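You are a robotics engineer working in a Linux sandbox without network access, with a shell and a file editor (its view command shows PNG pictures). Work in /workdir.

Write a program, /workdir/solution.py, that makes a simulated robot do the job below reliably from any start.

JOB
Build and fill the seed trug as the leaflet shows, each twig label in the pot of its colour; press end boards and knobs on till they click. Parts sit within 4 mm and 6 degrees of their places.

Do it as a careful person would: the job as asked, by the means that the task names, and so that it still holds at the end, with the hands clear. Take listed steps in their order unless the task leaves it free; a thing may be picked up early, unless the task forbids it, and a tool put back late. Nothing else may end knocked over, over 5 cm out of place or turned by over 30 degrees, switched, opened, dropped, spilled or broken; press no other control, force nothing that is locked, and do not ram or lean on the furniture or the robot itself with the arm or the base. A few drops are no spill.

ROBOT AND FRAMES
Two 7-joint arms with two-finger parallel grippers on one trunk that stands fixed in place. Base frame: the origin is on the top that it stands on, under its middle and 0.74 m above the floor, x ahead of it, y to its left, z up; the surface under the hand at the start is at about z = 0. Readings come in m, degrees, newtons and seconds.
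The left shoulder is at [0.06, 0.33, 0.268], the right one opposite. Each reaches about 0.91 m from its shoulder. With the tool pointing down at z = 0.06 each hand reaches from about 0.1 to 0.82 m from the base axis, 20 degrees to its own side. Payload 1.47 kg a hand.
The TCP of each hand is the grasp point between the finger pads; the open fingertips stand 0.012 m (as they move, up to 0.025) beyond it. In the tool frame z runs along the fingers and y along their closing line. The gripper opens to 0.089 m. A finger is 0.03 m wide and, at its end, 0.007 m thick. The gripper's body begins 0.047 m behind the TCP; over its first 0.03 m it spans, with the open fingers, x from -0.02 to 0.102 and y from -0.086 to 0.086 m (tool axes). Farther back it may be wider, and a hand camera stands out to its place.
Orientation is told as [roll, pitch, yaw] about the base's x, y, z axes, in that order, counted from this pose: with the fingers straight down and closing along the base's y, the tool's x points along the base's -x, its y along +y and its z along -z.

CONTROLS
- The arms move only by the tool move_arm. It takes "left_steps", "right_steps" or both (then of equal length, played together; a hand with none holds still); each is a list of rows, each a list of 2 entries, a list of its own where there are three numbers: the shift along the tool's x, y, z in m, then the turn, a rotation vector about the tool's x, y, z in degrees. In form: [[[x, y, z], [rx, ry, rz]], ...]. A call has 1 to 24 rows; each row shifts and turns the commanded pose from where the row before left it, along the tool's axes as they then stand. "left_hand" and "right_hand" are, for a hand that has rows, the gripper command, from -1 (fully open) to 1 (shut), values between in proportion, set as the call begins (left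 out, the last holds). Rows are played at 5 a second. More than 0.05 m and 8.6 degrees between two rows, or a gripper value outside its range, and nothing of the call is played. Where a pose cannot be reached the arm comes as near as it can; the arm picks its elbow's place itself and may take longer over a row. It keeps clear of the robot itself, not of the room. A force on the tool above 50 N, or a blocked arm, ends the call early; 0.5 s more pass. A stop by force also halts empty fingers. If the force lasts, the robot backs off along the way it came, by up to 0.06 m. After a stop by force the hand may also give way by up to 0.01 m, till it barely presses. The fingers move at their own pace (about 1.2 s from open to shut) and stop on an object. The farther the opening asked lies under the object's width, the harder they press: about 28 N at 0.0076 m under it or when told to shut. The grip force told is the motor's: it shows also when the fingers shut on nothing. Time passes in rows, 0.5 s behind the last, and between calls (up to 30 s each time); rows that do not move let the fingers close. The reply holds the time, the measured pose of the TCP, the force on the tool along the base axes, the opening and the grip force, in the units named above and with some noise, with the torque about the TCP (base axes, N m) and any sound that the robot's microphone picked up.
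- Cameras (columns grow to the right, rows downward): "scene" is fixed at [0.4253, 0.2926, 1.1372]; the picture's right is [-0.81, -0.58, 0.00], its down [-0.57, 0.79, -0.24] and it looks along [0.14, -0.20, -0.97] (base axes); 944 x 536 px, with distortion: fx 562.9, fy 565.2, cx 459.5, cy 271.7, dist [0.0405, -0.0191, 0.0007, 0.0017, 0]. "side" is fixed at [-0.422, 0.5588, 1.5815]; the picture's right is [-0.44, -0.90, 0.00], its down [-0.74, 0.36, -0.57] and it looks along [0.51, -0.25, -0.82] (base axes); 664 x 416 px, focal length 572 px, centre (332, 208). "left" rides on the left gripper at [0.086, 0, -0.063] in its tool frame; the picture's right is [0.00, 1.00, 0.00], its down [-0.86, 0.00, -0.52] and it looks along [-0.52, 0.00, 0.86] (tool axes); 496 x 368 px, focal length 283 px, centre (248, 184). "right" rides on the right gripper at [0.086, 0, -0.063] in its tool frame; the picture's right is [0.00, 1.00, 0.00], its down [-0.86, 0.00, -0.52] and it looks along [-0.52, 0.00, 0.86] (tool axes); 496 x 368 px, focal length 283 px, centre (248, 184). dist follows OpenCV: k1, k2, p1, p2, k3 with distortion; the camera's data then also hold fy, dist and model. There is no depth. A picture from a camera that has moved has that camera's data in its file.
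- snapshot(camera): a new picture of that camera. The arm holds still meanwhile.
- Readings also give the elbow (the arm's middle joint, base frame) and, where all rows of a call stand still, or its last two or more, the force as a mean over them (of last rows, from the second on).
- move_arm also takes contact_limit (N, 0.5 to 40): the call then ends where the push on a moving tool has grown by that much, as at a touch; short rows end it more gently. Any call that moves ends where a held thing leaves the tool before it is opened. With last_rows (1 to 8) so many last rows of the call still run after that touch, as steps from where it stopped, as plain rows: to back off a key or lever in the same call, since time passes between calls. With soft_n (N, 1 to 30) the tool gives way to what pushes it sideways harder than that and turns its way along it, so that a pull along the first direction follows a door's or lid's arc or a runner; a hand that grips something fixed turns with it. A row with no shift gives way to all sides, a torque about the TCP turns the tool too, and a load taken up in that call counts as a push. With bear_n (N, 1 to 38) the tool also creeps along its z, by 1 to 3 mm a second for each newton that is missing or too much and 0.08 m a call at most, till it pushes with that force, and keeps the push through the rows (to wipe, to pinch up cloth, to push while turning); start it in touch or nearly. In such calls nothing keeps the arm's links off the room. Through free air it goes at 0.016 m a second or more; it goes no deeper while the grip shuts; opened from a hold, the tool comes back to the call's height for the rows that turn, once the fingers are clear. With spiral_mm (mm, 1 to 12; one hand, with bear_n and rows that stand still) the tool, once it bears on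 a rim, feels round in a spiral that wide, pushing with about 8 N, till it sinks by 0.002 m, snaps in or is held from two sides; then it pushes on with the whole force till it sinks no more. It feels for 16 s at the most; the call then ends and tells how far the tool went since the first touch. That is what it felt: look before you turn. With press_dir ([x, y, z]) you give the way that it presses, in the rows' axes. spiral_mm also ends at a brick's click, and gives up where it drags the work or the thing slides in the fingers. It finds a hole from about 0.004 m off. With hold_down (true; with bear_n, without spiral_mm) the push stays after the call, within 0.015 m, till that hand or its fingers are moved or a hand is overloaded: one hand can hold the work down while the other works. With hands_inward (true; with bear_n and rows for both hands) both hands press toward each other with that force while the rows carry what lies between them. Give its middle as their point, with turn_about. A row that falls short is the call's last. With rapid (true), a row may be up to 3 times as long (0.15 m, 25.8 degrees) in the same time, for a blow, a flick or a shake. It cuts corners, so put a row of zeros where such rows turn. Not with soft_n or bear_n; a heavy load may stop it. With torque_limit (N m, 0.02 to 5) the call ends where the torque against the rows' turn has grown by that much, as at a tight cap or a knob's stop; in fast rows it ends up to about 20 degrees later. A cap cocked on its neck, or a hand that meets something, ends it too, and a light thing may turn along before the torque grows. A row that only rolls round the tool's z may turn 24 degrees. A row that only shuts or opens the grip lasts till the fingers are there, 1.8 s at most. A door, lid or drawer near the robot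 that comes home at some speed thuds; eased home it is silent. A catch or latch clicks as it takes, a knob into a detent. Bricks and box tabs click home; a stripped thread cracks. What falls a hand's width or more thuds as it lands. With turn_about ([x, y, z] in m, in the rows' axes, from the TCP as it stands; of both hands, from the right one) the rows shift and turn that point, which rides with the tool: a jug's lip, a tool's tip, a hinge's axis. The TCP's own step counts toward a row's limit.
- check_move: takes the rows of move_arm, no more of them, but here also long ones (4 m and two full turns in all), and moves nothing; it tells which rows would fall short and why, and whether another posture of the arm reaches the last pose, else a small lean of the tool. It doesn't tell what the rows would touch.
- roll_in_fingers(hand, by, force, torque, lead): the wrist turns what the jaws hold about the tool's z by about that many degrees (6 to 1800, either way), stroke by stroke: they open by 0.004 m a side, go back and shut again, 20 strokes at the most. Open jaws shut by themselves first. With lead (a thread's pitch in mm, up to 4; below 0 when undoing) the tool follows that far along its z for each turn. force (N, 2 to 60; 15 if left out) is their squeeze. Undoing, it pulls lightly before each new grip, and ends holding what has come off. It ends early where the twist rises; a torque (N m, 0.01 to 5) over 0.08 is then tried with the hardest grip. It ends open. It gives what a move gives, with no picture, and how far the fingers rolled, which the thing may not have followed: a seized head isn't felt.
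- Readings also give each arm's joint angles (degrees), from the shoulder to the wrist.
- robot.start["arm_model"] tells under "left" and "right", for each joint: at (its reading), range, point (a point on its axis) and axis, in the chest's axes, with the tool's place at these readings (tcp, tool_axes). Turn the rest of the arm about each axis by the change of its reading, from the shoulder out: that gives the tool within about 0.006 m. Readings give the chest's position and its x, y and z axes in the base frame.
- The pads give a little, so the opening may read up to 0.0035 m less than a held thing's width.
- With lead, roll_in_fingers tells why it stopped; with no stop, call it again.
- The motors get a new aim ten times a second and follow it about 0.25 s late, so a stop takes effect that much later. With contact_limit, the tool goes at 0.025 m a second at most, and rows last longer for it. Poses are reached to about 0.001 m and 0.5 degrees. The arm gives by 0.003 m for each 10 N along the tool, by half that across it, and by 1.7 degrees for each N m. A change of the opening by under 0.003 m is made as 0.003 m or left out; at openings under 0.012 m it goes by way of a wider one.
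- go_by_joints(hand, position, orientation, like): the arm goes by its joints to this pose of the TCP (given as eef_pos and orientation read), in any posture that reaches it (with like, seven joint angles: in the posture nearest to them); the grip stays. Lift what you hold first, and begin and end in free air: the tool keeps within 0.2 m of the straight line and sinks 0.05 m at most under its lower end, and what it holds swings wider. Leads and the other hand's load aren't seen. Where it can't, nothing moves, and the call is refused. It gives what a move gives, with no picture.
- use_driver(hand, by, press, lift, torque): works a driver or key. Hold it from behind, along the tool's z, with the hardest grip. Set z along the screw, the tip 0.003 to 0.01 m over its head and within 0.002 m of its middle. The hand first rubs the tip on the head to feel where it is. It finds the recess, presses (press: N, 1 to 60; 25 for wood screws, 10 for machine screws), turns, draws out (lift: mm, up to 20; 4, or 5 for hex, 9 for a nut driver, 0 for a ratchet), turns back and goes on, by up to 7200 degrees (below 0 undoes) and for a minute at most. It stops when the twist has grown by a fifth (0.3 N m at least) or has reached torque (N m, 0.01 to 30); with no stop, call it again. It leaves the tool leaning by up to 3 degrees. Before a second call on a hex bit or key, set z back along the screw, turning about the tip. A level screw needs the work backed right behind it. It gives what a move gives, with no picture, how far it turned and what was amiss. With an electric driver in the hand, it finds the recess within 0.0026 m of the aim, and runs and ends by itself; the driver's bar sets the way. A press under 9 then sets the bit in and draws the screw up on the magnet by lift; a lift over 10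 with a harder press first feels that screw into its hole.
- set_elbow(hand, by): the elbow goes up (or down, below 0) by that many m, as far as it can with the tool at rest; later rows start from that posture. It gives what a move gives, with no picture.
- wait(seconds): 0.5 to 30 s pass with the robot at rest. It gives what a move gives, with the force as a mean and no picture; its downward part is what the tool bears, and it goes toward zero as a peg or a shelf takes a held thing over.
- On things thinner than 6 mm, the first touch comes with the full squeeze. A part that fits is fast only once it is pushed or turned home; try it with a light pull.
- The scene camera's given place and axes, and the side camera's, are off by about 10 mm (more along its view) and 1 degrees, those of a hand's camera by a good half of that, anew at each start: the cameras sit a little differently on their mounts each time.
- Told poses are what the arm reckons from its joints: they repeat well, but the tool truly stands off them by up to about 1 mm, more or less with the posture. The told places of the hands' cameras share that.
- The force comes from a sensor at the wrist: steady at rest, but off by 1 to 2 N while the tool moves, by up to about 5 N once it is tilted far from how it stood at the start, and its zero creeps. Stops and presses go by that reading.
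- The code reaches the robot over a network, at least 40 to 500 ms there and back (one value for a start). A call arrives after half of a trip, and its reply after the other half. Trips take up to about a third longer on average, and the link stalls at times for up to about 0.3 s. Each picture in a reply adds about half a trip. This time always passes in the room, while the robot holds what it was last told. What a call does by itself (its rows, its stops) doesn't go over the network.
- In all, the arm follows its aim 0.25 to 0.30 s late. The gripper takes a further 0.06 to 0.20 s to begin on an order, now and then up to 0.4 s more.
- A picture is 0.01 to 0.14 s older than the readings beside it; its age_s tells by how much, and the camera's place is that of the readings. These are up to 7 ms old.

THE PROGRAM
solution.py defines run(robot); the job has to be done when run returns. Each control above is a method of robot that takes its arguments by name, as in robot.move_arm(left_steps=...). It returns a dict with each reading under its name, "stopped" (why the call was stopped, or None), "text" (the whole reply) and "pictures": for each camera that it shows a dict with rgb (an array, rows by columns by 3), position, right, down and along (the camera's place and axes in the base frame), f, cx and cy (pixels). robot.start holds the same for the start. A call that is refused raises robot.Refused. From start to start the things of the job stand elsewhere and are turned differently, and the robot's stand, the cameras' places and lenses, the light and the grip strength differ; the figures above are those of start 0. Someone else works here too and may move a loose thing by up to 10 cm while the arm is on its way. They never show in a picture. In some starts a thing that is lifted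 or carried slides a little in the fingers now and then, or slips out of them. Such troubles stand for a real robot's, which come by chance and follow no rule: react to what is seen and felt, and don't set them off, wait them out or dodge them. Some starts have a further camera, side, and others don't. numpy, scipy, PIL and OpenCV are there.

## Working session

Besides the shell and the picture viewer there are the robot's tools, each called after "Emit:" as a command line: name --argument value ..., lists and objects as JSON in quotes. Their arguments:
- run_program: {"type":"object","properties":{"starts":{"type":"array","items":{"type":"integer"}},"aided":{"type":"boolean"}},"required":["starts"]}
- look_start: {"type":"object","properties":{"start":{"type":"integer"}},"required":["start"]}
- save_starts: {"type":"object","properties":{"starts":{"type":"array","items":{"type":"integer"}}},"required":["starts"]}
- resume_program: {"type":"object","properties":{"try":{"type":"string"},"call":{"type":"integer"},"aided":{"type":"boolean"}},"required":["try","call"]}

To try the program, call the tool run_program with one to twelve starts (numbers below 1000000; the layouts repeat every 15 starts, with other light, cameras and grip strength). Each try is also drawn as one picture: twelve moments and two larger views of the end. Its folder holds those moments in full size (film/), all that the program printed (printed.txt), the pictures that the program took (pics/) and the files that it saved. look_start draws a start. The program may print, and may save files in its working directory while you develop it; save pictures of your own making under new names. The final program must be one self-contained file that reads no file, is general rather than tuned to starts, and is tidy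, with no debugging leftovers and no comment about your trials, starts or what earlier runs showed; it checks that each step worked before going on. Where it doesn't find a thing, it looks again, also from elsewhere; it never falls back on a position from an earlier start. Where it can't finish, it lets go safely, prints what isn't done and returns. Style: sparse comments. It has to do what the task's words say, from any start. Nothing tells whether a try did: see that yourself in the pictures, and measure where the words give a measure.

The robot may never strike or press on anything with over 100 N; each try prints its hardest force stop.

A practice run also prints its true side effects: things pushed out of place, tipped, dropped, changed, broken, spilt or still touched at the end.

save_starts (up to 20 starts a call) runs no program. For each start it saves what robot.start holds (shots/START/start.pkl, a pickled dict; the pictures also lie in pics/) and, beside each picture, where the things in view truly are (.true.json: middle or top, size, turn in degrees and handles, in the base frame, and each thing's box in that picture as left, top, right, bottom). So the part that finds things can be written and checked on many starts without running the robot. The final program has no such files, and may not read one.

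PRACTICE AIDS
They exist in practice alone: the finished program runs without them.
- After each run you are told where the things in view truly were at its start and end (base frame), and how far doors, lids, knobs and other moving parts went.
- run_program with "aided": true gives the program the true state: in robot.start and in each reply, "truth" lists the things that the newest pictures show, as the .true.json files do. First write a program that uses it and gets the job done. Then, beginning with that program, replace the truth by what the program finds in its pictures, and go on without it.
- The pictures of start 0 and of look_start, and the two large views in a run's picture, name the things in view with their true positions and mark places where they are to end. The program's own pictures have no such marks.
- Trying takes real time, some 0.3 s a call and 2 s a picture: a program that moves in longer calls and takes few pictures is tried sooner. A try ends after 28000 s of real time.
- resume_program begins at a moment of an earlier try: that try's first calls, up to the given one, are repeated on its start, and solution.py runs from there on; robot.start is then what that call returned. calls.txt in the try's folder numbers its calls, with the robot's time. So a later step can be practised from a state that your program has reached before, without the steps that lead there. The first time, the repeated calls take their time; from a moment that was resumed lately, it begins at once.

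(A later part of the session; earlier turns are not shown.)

```bash
cd /workdir && cat src/10_geometry.py src/20_arm.py src/30_shapes.py
```

```text
"""Builds and fills the seed trug: finds each part by sight, fits it by sight and feel, and checks it."""
import contextlib
import copy
import functools
import itertools

import cv2
import numpy as np
from scipy.optimize import linear_sum_assignment
from scipy.spatial.transform import Rotation

MM = 0.001
UP = np.array([0.0, 0.0, 1.0])
CHANCE = np.random.default_rng(0)


class Trouble(Exception):
    """A step did not work."""


# ---------------------------------------------------------------- poses and boxes

def shift(x=0.0, y=0.0, z=0.0):
    pose = np.eye(4)
    pose[:3, 3] = x, y, z
    return pose


def turn(axis, degrees):
    pose = np.eye(4)
    i, j = {"x": (1, 2), "y": (2, 0), "z": (0, 1)}[axis]
    c, s = np.cos(np.radians(degrees)), np.sin(np.radians(degrees))
    pose[i, i], pose[i, j], pose[j, i], pose[j, j] = c, -s, s, c
    return pose


def flat(x, y, z, yaw=0.0):
    return shift(x, y, z) @ turn("z", yaw)


def twist(six):
    """The pose for a shift and a rotation vector, or one pose for each of many."""
    six = np.asarray(six, float)
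    pose = np.tile(np.eye(4), six.shape[:-1] + (1, 1))
    pose[..., :3, 3], pose[..., :3, :3] = six[..., :3], Rotation.from_rotvec(six[..., 3:]).as_matrix()
    return pose


def untwist(pose):
    return np.r_[pose[:3, 3], Rotation.from_matrix(pose[:3, :3]).as_rotvec()]


def inverse(pose):
    return np.linalg.inv(pose)


def apply(pose, points):
    return np.asarray(points) @ pose[:3, :3].T + pose[:3, 3]


def unit(v):
    return v / (np.linalg.norm(v, axis=-1, keepdims=True) + 1e-12)


def yaw_of(pose):
    return np.degrees(np.arctan2(pose[1, 0], pose[0, 0]))


def lean_of(pose):
    return np.degrees(np.arccos(np.clip(pose[2, 2], -1, 1)))


def apart(a, b):
    return np.linalg.norm(a[:3, 3] - b[:3, 3])


def angle_between(a, b):
    return np.degrees(Rotation.from_matrix(a[:3, :3].T @ b[:3, :3]).magnitude())


def raised(pose, by):
    return shift(z=by) @ pose


CORNERS = np.array(list(itertools.product((-1, 1), repeat=3)), float)


class Boxes:
    """Oriented boxes, each rounded off by a radius."""

    def __init__(self, poses=(), halves=(), radii=()):
        self.poses = np.reshape(poses, (-1, 4, 4))
        self.halves = np.reshape(halves, (-1, 3))
        self.radii = np.reshape(radii, -1)

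    def __len__(self):
        return len(self.poses)

    def __add__(self, other):
        return join([self, other])

    def at(self, poses):
        """Copies of the boxes at one pose or at each of many."""
        poses = np.reshape(poses, (-1, 1, 4, 4))
        return Boxes(poses @ self.poses, np.tile(self.halves, (len(poses), 1)), np.tile(self.radii, len(poses)))

    def grown(self, by):
        return Boxes(self.poses, self.halves, self.radii + by)

    def mirrored(self):
        mirror = np.diag([1, -1, 1, 1])
        return Boxes(mirror @ self.poses @ mirror, self.halves, self.radii)

    def extents(self):
        return np.einsum("nij,nj->ni", abs(self.poses[:, :3, :3]), self.halves) + self.radii[:, None]

    def corners(self):
        local = CORNERS * (self.halves + self.radii[:, None])[:, None]
        return local @ self.poses[:, :3, :3].transpose(0, 2, 1) + self.poses[:, None, :3, 3]

    def bottom(self):
        return self.poses[:, 2, 3] - self.extents()[:, 2]

    def gaps(self, other, most=0.05):
        """For each box, a lower bound of its distance from the other boxes."""
        gaps = np.full(len(self), most)
        offset = other.poses[None, :, :3, 3] - self.poses[:, None, :3, 3]
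        near = (abs(offset) < self.extents()[:, None] + other.extents()[None] + most).all(2)
        i, j = np.nonzero(near)
        if not len(i):
            return gaps
        mine = self.poses[i, :3, :3].transpose(0, 2, 1)
        theirs = other.poses[j, :3, :3].transpose(0, 2, 1)
        offset = offset[i, j]
        crossed = np.cross(mine[:, :, None], theirs[:, None]).reshape(-1, 9, 3)
        axes = unit(np.concatenate([mine, theirs, crossed, offset[:, None]], 1))
        across = axes.transpose(0, 2, 1)
        room = (abs(offset[:, None] @ across) - self.halves[i, None] @ abs(mine @ across)
                - other.halves[j, None] @ abs(theirs @ across))[:, 0]
        room[abs(axes).sum(2) < 0.5] = -1.0
        np.minimum.at(gaps, i, room.max(1) - self.radii[i] - other.radii[j])
        return gaps

    def hide(self, eye, points):
        """Which points the boxes hide from the eye."""
        if not len(self) or not len(points):
            return np.zeros(len(points), bool)
        low, high = np.minimum(points.min(0), eye), np.maximum(points.max(0), eye)
        centres, extents = self.poses[:, :3, 3], self.extents()
        near = ((centres + extents > low) & (centres - extents < high)).all(1)
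        axes = self.poses[near, :3, :3]
        start = (points[None] - centres[near, None]) @ axes
        way = (eye - points)[None] @ axes + 1e-12
        half = (self.halves + self.radii[:, None])[near, None]
        a, b = (-half - start) / way, (half - start) / way
        return (np.minimum(a, b).max(2).clip(0) < np.maximum(a, b).min(2).clip(None, 1)).any(0)


def join(groups):
    groups = [Boxes(), *groups]
    return Boxes(*(np.concatenate([getattr(g, part) for g in groups]) for part in ("poses", "halves", "radii")))


# Sizes of shapes are written in mm.

def block(x0, x1, y0, y1, z0, z1):
    low, high = np.array([x0, y0, z0]) * MM, np.array([x1, y1, z1]) * MM
    return Boxes(shift(*(low + high) / 2), abs(high - low) / 2, 0.0)


def bar(a, b, width=0.0, depth=0.0, radius=0.0):
    a, b = np.array(a) * MM, np.array(b) * MM
    along = unit(b - a)
    side = unit(np.cross(along, np.eye(3)[abs(along).argmin()]))
    pose = shift(*(a + b) / 2)
    pose[:3, :3] = np.stack([np.cross(side, along), side, along], 1)
    return Boxes(pose, [width * MM / 2, depth * MM / 2, np.linalg.norm(b - a) / 2], radius * MM)


def drum(radius, z0, z1, sides=8):
    half = radius * np.tan(np.pi / sides)
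    return block(-radius, radius, -half, half, z0, z1).at([turn("z", 360 * k / sides) for k in range(sides // 2)])


# ---------------------------------------------------------------- the robot's body

HANDS = ("left", "right")
FULL_OPENING = 0.0888
LINKS = np.array([[0, 0, 0], [0, 0, 0], [0, 0, 293], [52.5, 0, 0], [-77.5, 0, 342.5], [0, 0, 0], [-76, 0, 97]]) * MM
TOOL = shift(z=0.1498) @ turn("z", 180)
FINGERS_DOWN = turn("y", 180)
LENS = shift(0.086, 0, -0.063) @ turn("y", -31.1) @ turn("z", 90)
LINK_BOXES = {
    1: block(0, 0, -70, 8, 0, 115).grown(0.06),
    2: bar((0, 0, -170), (0, 0, -70), radius=56) + bar((0, 0, -90), (52, -20, 0), radius=58),
    3: join([bar((0, -25, 0), (0, 75, 0), radius=62), bar((0, 68, 0), (-77, 65, 80), radius=58),
             bar((0, 0, 0), (-77, 0, 80), radius=56), bar((0, 60, 0), (-77, 0, 190), radius=55),
             block(-77, -77, 0, 50, 80, 125).grown(0.054), bar((-77, 0, 80), (-77, 0, 230), radius=51)]),
    4: block(0, 0, -18, 44, -70, 0).grown(0.047),
    5: block(-76, 0, -12, 12, 0, 0).grown(0.046) + bar((-76, 0, 5), (-76, 0, 65), radius=45),
}
MAST = join([drum(52, 0, 50), block(-130, 45, -32, 32, 0, 125), block(-65, -20, -22, 22, 0, 1000),
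             block(-110, 80, -70, 70, 680, 1000)])
WALLS = block(-400, -230, -2000, 2000, 0, 2000) + block(1120, 1300, -2000, 2000, 0, 2000)
COLUMN = join([drum(70, 0, 110, 12), drum(54, 0, 300, 12), block(-95, -50, -30, 30, 0, 70)])
PALM = join([block(-23, 23, -53, 53, -77, -45), block(-31, 31, -53, 53, -115, -77),
             block(-38, 38, -53, 53, -180, -115), block(-58, -30, -18, 18, -119, -79)])
CAMERA_BODY = block(72, 104, -14, 14, -96, -58) + bar((34, 0, -122), (82, 0, -88), 9, 9)


def finger_swing(opening):
    return np.arcsin((opening / 2 - 0.0089) / 0.055)


def tip_reach(opening):
    """How far the fingertips stand beyond the TCP."""
    return 0.055 * np.cos(finger_swing(opening)) - 0.030


def finger_boxes(opening):
    y, tip = opening / 2 / MM, tip_reach(opening) / MM
    swing = finger_swing(opening) + np.radians(26)
    knuckle = (0, 35 + 47 * np.sin(swing), -90 + 47 * np.cos(swing))
    finger = join([block(-15.3, 15.3, y, y + 7, tip - 38, tip), block(-10, 10, y, y + 14, tip - 38, tip - 13),
                   block(-15, 15, y + 1, y + 19, tip - 54, tip - 38),
                   bar((0, y + 14, tip - 48), knuckle, 8, 0, radius=7), bar(knuckle, (0, 35, -90), radius=8)])
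    return finger.at([np.eye(4), turn("z", 180)])


def hand_boxes(opening):
    return finger_boxes(opening) + PALM + CAMERA_BODY


class Arm:
    """Kinematics of one arm; joint angles in degrees, many postures at a time."""

    def __init__(self, model, chest):
        self.shoulder = np.array(model["point"][0]) + chest
        self.sign = np.sign(model["axis"][0][2])
        self.limits = np.array(model["range"]) + [[8, -8], [8, -8], [8, -8], [36, -18], [8, -8], [8, -8], [12, -12]]
        self.column = COLUMN.at(shift(*self.shoulder[:2]))
        self.parts = {k: boxes if self.shoulder[1] > 0 else boxes.mirrored() for k, boxes in LINK_BOXES.items()}
        self.crown = Boxes(shift(*self.shoulder), [0, 0, 0], 0.1)

    def frames(self, joints):
        joints = np.radians(np.reshape(joints, (-1, 7)))
        pose, frames = shift(*self.shoulder), []
        for k in range(7):
            i, j, angle = (2, 0, joints[:, k]) if k % 2 else (0, 1, self.sign * joints[:, k])
            step = np.tile(shift(*LINKS[k]), (len(joints), 1, 1))
            step[:, i, i] = step[:, j, j] = np.cos(angle)
            step[:, j, i], step[:, i, j] = np.sin(angle), -np.sin(angle)
            pose = pose @ step
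            frames.append(pose)
        return frames + [pose @ TOOL]

    def tool(self, joints):
        return self.frames(joints)[-1]

    def links(self, joints):
        """The links' boxes, one group for each link."""
        frames = self.frames(joints)
        return [boxes.at(frames[k]) for k, boxes in self.parts.items()]

    def first_guess(self, poses):
        along = poses[:, :3, 2]
        knee = poses[:, :3, 3] - 0.2468 * along - self.shoulder
        bearing = np.arctan2(knee[:, 1], knee[:, 0])
        pitch = np.arctan2(along[:, 0] * np.cos(bearing) + along[:, 1] * np.sin(bearing), along[:, 2]) % (2 * np.pi)
        out = np.hypot(knee[:, 0], knee[:, 1]) + 0.076 * np.cos(pitch)
        height = knee[:, 2] - 0.076 * np.sin(pitch)
        upper, fore = np.hypot(0.0525, 0.293), np.hypot(0.0775, 0.3425)
        bend = np.arccos(np.clip((out ** 2 + height ** 2 - upper ** 2 - fore ** 2) / (2 * upper * fore), -1, 0.98))
        lift = np.arctan2(out, height) - np.arctan2(fore * np.sin(bend), upper + fore * np.cos(bend))
        joints = np.zeros((len(poses), 7))
        joints[:, 0] = self.sign * np.degrees(bearing)
        joints[:, 1] = np.degrees(lift) - 10.2
        joints[:, 3] = np.degrees(bend) + 22.9
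        joints[:, 5] = np.degrees(pitch) - joints[:, 1] - joints[:, 3]
        rest = self.tool(joints)[:, :3, :3].transpose(0, 2, 1) @ poses[:, :3, :3]
        joints[:, 6] = self.sign * np.degrees(np.arctan2(rest[:, 1, 0] - rest[:, 0, 1], rest[:, 0, 0] + rest[:, 1, 1]))
        return joints

    def flipped_guess(self, poses):
        """Postures with the wrist turned over, which reach nearer to the shoulder."""
        joints = self.solve(poses)[0]
        roll = -150 * np.sign(joints[:, 4])
        return np.c_[joints[:, :2], 0 * roll, joints[:, 3].clip(None, 150), roll, -joints[:, 5], joints[:, 6] + 180]

    def solve(self, poses, like=None):
        """Elbow-up postures for the tool poses, or those nearest to `like`; and which of them can be taken."""
        poses = np.reshape(poses, (-1, 4, 4))
        like = self.first_guess(poses) if like is None else np.broadcast_to(like, (len(poses), 7))
        joints = like.astype(float)
        for _ in range(10):
            frames = self.frames(joints)
            tool = frames[-1]
            error = np.c_[poses[:, :3, 3] - tool[:, :3, 3],
                          0.1 * np.cross(tool[:, :3, :3], poses[:, :3, :3], axis=1).sum(2)]
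            axes = np.stack([f[:, :3, 1] if k % 2 else self.sign * f[:, :3, 2] for k, f in enumerate(frames[:7])], 1)
            levers = tool[:, None, :3, 3] - np.stack([f[:, :3, 3] for f in frames[:7]], 1)
            jacobian = np.concatenate([np.cross(axes, levers), 0.2 * axes], 2)
            ease = np.radians(like - joints) * [0, 0, 0.7, 0, 0.2, 0, 0]
            wanted = error - (ease[:, None] @ jacobian)[:, 0]
            square = jacobian.transpose(0, 2, 1) @ jacobian + 2e-6 * np.eye(6)
            step = ease + (jacobian @ np.linalg.solve(square, wanted[..., None]))[..., 0]
            joints += np.degrees(step / np.maximum(1, abs(step).max(1, keepdims=True) / 0.5))
        joints = (joints + 180) % 360 - 180
        within = ((joints > self.limits[:, 0]) & (joints < self.limits[:, 1])).all(1)
        return joints, within & (abs(error).max(1) < 0.001) & (abs(joints[:, 2]) < 45)


# ---------------------------------------------------------------- the shapes of the parts

PAINTS = {"red": (1.3, -0.3), "yellow": (0.38, -1.4), "blue": (-0.35, 0.37),
          "purple": (0.62, 0.65), "white": (0.21, -0.22), "green": (-0.55, -0.75)}
SURFACES = ("none", "any", "paint", "wood", "pale", "sage", "dark", "ruddy", "soil", "print", *PAINTS)
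EDGE = np.dtype([("point", float, 3), ("along", float, 3), ("out", float, 3), ("faces", float, (2, 3)),
                 ("surface", int), ("sharp", bool), ("depth", float)])


def edge(a, b, faces, surface, depth, sharp=True, spacing=7.0):
    """Samples of the edge from a to b, where two faces with these normals meet."""
    a, b = np.array(a, float), np.array(b, float)
    count = int(np.ceil(np.linalg.norm(b - a) / spacing))
    samples = np.zeros(count, EDGE)
    samples["point"] = (a + (b - a) * (np.arange(count)[:, None] + 0.5) / count) * MM
    samples["along"], samples["faces"], samples["sharp"] = unit(b - a), unit(np.array(faces, float)), sharp
    samples["surface"], samples["depth"] = SURFACES.index(surface), depth * MM
    samples["out"] = unit(samples["faces"].sum(1))
    return samples


def placed(edges, pose):
    edges = edges.copy()
    edges["point"] = apply(pose, edges["point"])
    for direction in ("along", "out", "faces"):
        edges[direction] = edges[direction] @ pose[:3, :3].T
    return edges


def prism(outline, z0, z1, surface, depth, corners=True):
    """Edges of a prism whose outline runs anticlockwise, or clockwise round a hole."""
    points = np.c_[outline, np.zeros(len(outline))]
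    ends = np.roll(points, -1, 0)
    sides = np.cross(ends - points, UP)
    edges = []
    for k, (a, b) in enumerate(zip(points, ends)):
        edges += [edge(a + z * UP, b + z * UP, (face, sides[k]), surface, depth) for z, face in ((z0, -UP), (z1, UP))]
        if corners:
            edges.append(edge(a + z0 * UP, a + z1 * UP, (sides[k - 1], sides[k]), surface, depth))
    return np.concatenate(edges)


def upright(half_outline, thickness, surface, depth):
    """Edges of a board that stands along x, from the right half of its outline."""
    outline = half_outline + [(-x, z) for x, z in reversed(half_outline)]
    return placed(prism(outline, -thickness / 2, thickness / 2, surface, depth), turn("x", 90))


def oblong(x0, x1, y0, y1):
    return [(x0, y0), (x1, y0), (x1, y1), (x0, y1)]


def lathe(profile, surface, depth, sides=24):
    """Edges of a turned shape; the profile of (radius, height) runs with the material on its left."""
    profile = np.array([(r, 0, z) for r, z in profile], float)
    normals = unit(np.cross([0, 1, 0], np.diff(profile, axis=0)))
    facet = [turn("z", side * 180 / sides)[:3, :3] for side in (-1, 1)]
    edges = []
    for k, normal in enumerate(normals):
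        if abs(normal[0]) > 0.3 and np.linalg.norm(profile[k + 1] - profile[k]) > 3:
            edges.append(edge(profile[k], profile[k + 1], [f @ normal for f in facet], surface, depth, False, 4.0))
        if k:
            edges.append(edge(profile[k] - [0, 1, 0], profile[k] + [0, 1, 0], normals[k - 1:k + 1], surface, depth,
                              normals[k - 1] @ normal < 0.5))
    return np.concatenate([placed(np.concatenate(edges), turn("z", 360 * k / sides)) for k in range(sides)])


def hole(x, y, radius, z0, z1, surface, depth, sides):
    profile = [(radius + 1, z1), (radius, z1), (radius, z0), (radius + 1, z0)]
    edges = lathe(profile, surface, depth, sides)
    return placed(edges[edges["sharp"]], shift(x * MM, y * MM))


def band(radius, z, out, surface):
    """The line round a stick at which a colour ends, going up (1) or down (-1)."""
    line = edge((radius, -1, z), (radius, 1, z), [(1, 0, 0), (0, 0, 0)], surface, 4, False)
    line["out"] = out * UP
    return np.concatenate([placed(line, turn("z", yaw)) for yaw in range(0, 360, 18)])


def both(edges):
    return np.concatenate([edges, placed(edges, turn("z", 180))])


def twice(boxes):
    return boxes.at([np.eye(4), turn("z", 180)])


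class Shape:
    """What a part looks like and what room it takes; the origin lies under its middle."""

    def __init__(self, name, edges, boxes, heart, repeat=180, solid=None):
        self.name, self.boxes, self.repeat = name, boxes, repeat
        self.solid = boxes if solid is None else solid
        self.heart, self.heart_surface = np.array(heart[0]) * MM, SURFACES.index(heart[1])
        edges = np.concatenate(edges)
        beside = Boxes([shift(*p) for p in edges["point"] + 0.7 * MM * edges["out"]],
                       np.zeros((len(edges), 3)), np.zeros(len(edges)))
        self.edges = np.random.default_rng(0).permutation(edges[beside.gaps(self.solid, MM) > 0])
        self.radius = np.hypot(*self.edges["point"][:, :2].T).max()


POT_PLACES = {"red": (-66, 35), "yellow": (0, 35), "blue": (66, 35),
              "purple": (-66, -35), "white": (0, -35), "green": (66, -35)}

FLOOR = Shape(
    "floor",
    [prism(oblong(-125, 125, -84, 84), 0, 14, "wood", 8),
     both(prism(oblong(99.7, 110.3, -30.5, 30.5)[::-1], 0, 14, "none", 2, corners=False)),
     both(prism(oblong(89.3, 97.5, -57.7, 57.7), 14, 32, "none", 3))],
    block(-125, 125, -84, 84, 0, 14) + twice(block(89.3, 97.5, -57.7, 57.7, 14, 32)), ((0, 0, 14), "wood"))

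END_BOXES = join([block(-82, 82, -5, 5, 0, 15.5), block(-65.5, 65.5, -5, 5, 15.5, 36), block(-16, 16, -5, 5, 36, 112),
                  twice(block(74.8, 82, -5, 5, 15.5, 38)), block(-30, 30, -5, 5, -13, 0),
                  twice(block(-32, 0, -5, 5, 0, 90.7).at(shift(0.0655, 0, 0.036) @ turn("y", -33.08)))])
END = Shape(
    "end board",
    [upright([(82, 0), (82, 38), (76.3, 38), (74.8, 33), (74.8, 15.5), (65.5, 15.5), (65.5, 36), (16, 112)],
             10, "sage", 4),
     prism(oblong(-30, 30, -5, 5), -13, 0, "none", 3), lathe([(4, 113), (4, 133), (3, 134.5), (0, 134.5)], "none", 2, 16)],
    END_BOXES + drum(4, 112, 134, 4), ((0, 0, 50), "sage"), solid=END_BOXES + drum(2.7, 112, 133, 4))

SLAT = Shape(
    "slat", [upright([(98, 0), (99.4, 4), (99.4, 14), (110.6, 14), (110.6, 4), (112, 0), (123, 0), (123, 34)],
                     8, "pale", 3.5)],
    join([block(-123, 123, -4, 4, 14, 34), block(-99.4, 99.4, -4, 4, 0, 14), twice(block(110.7, 123, -4, 4, 0, 14))]),
    ((0, 0, 30), "pale"))

PLATE = Shape(
    "pot plate",
    [prism(oblong(-99, 99, -65, 65), 0, 6, "wood", 5)] + [hole(x, y, 20.5, 0, 6, "wood", 4, 20)
                                                         for x, y in POT_PLACES.values()],
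    join([block(-99, 99, -14.5, 14.5, 0, 6), twice(block(-99, 99, 55.5, 65, 0, 6)),
          twice(block(86.5, 99, -65, 65, 0, 6)), twice(block(20.5, 45.5, -65, 65, 0, 6))]), ((0, 0, 6), "wood"))

HANDLE = Shape(
    "handle", [prism(oblong(-122, 122, -11, 11), 0, 12, "wood", 7), both(hole(105, 0, 4.6, 0, 12, "none", 2, 12))],
    block(-122, 122, -11, 11, 0, 12), ((0, 0, 8), "wood"))

POT = Shape(
    "pot",
    [lathe([(0, 0), (15, 0), (16.9, 9)], "any", 6), lathe([(16.9, 9), (21.6, 32)], "paint", 6),
     lathe([(21.6, 32), (23.1, 33.5), (23.3, 44.5), (22.4, 45.8), (21.2, 46.2)], "paint", 2),
     lathe([(21.2, 46.2), (20.5, 45.6), (20.45, 43)], "none", 1),
     lathe([(20, 45), (20, 46.2), (0, 46.2)], "soil", 5)],
    drum(23.3, 32, 46.5, 12) + drum(21.6, 16, 32) + drum(18.3, 0, 16), ((0, 0, 42), "soil"), 0,
    drum(21, 32, 41) + drum(16, 16, 32) + drum(13.5, 0, 16))

LABEL = Shape(
    "label",
    [lathe([(0, 0), (3.5, 0), (4.5, 2), (4.5, 42)], "dark", 3.5, 16), lathe([(4.5, 42), (4.5, 71)], "wood", 3.5, 16),
     lathe([(4.5, 71), (4.5, 86.5), (3.3, 88), (0, 88)], "paint", 3.5, 16),
     band(4.5, 42, 1, "dark"), band(4.5, 71, -1, "paint")],
    drum(4.5, 0, 88, 4), ((0, 0, 57), "any"), 0, drum(3, 0, 87, 4))

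KNOB = Shape(
    "knob", [lathe([(0, 0), (9, 0), (9.7, 1.5), (9.7, 14.5), (8.6, 17), (6, 19), (0, 20)], "ruddy", 5)],
    drum(10, 0, 20), ((0, 0, 12), "ruddy"), 0, drum(8, 1, 16))

END_RACK = Shape("end rack", [prism(oblong(-60, 60, -48, 48), 0, 18, "dark", 6)],
                 block(-60, 60, -48, 48, 0, 18), ((0, 0, 18), "dark"))
RIDGES = ((13, 21), (31, 39))
SLAT_RACK = Shape(
    "slat rack", [prism(oblong(-50, 50, -41, 41), 0, 12, "dark", 5),
                  *[both(prism(oblong(-50, 50, *y), 12, 23, "none", 4)) for y in RIDGES]],
    block(-50, 50, -41, 41, 0, 23), ((0, 0, 12), "dark"),
    solid=join([block(-50, 50, -41, 41, 0, 12), *[twice(block(-50, 50, *y, 12, 23)) for y in RIDGES]]))
HOLDER = Shape("label holder", [prism(oblong(-118, 118, -17, 17), 0, 26, "dark", 7)],
               block(-118, 118, -17, 17, 0, 26), ((0, 0, 20), "any"))

LEAFLET_FACE = shift(0, -0.09, 0.006) @ turn("x", 58)
LEAFLET = Shape(
    "leaflet", [placed(prism(oblong(-212, 212, 0, 296), -2, 0, "pale", 7), LEAFLET_FACE)],
    block(-215, 215, -6, 310, -8, 1).at(LEAFLET_FACE) + block(-195, 195, 50, 108, 0, 220), ((0, -11, 131), "print"), 360,
    block(-212, 212, 0, 296, -2, 0).at(LEAFLET_FACE))

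STOCK = {END_RACK: [(END, shift(0, y, 0.018)) for y in (-0.027, 0.027)],
         SLAT_RACK: [(SLAT, shift(0, y, 0.012)) for y in (-0.026, 0.026)],
         HOLDER: [(LABEL, shift(0.04 * k - 0.1, 0, 0.005)) for k in range(6)]}
PLATE_STAND = 0.009
RESTS = {POT: [np.eye(4), shift(z=0.0146) @ turn("y", 76), shift(z=0.0465) @ turn("y", 180)],
         KNOB: [np.eye(4), shift(z=0.0097) @ turn("y", 90), shift(z=0.02) @ turn("y", 180)],
         LABEL: [shift(z=0.0045) @ turn("y", 90)],
         END: [shift(z=0.005) @ turn("x", 90)],
         SLAT: [np.eye(4), shift(z=0.004) @ turn("x", 90), shift(z=0.034) @ turn("x", 180)],
         HANDLE: [np.eye(4), shift(z=0.011) @ turn("x", 90)],
         PLATE: [np.eye(4), shift(z=PLATE_STAND)]}
PAINTED = {shape: np.array([apply(turn("z", yaw), (r * MM, 0, z * MM)) for yaw in range(0, 360, 15)])
           for shape, r, z in ((POT, 21.8, 45), (LABEL, 1.5, 83))}


class Thing:
    """A part where it is believed to be, with the things that rest in it."""

    def __init__(self, shape, pose, carrier=None):
        self.shape, self.pose, self.carrier, self.load = shape, pose, None, []
        self.colour, self.tints, self.seen_from = "", [], np.inf
        self.rest_on(carrier)

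    def __str__(self):
        return f"{self.colour} {self.shape.name}".strip()

    def rest_on(self, carrier):
        if self.carrier:
            self.carrier.load.remove(self)
        self.carrier = carrier
        if carrier:
            carrier.load.append(self)

    def with_load(self):
        return [self] + [thing for part in self.load for thing in part.with_load()]

    def move(self, pose):
        change = pose @ inverse(self.pose)
        for thing in self.with_load():
            thing.pose = change @ thing.pose

    def edges(self):
        edges = self.shape.edges.copy()
        edges["surface"][edges["surface"] == SURFACES.index("paint")] = SURFACES.index(self.colour or "any")
        return edges

    def whole(self):
        """Its shape in its colour, together with what rests in it."""
        if not self.load or self.shape is HOLDER:
            shape = copy.copy(self.shape)
            shape.edges = self.edges()
            return shape
        parts = [(part.shape, inverse(self.pose) @ part.pose) for part in self.with_load()]
        return Shape(self.shape.name, [placed(shape.edges, pose) for shape, pose in parts],
                     join(shape.boxes.at(pose) for shape, pose in parts), ((0, 0, 25), "any"),
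                     solid=join(shape.solid.at(pose) for shape, pose in parts))

    def boxes(self):
        return self.shape.boxes.at(self.pose)

    def solid(self):
        return self.shape.solid.at(self.pose)
```

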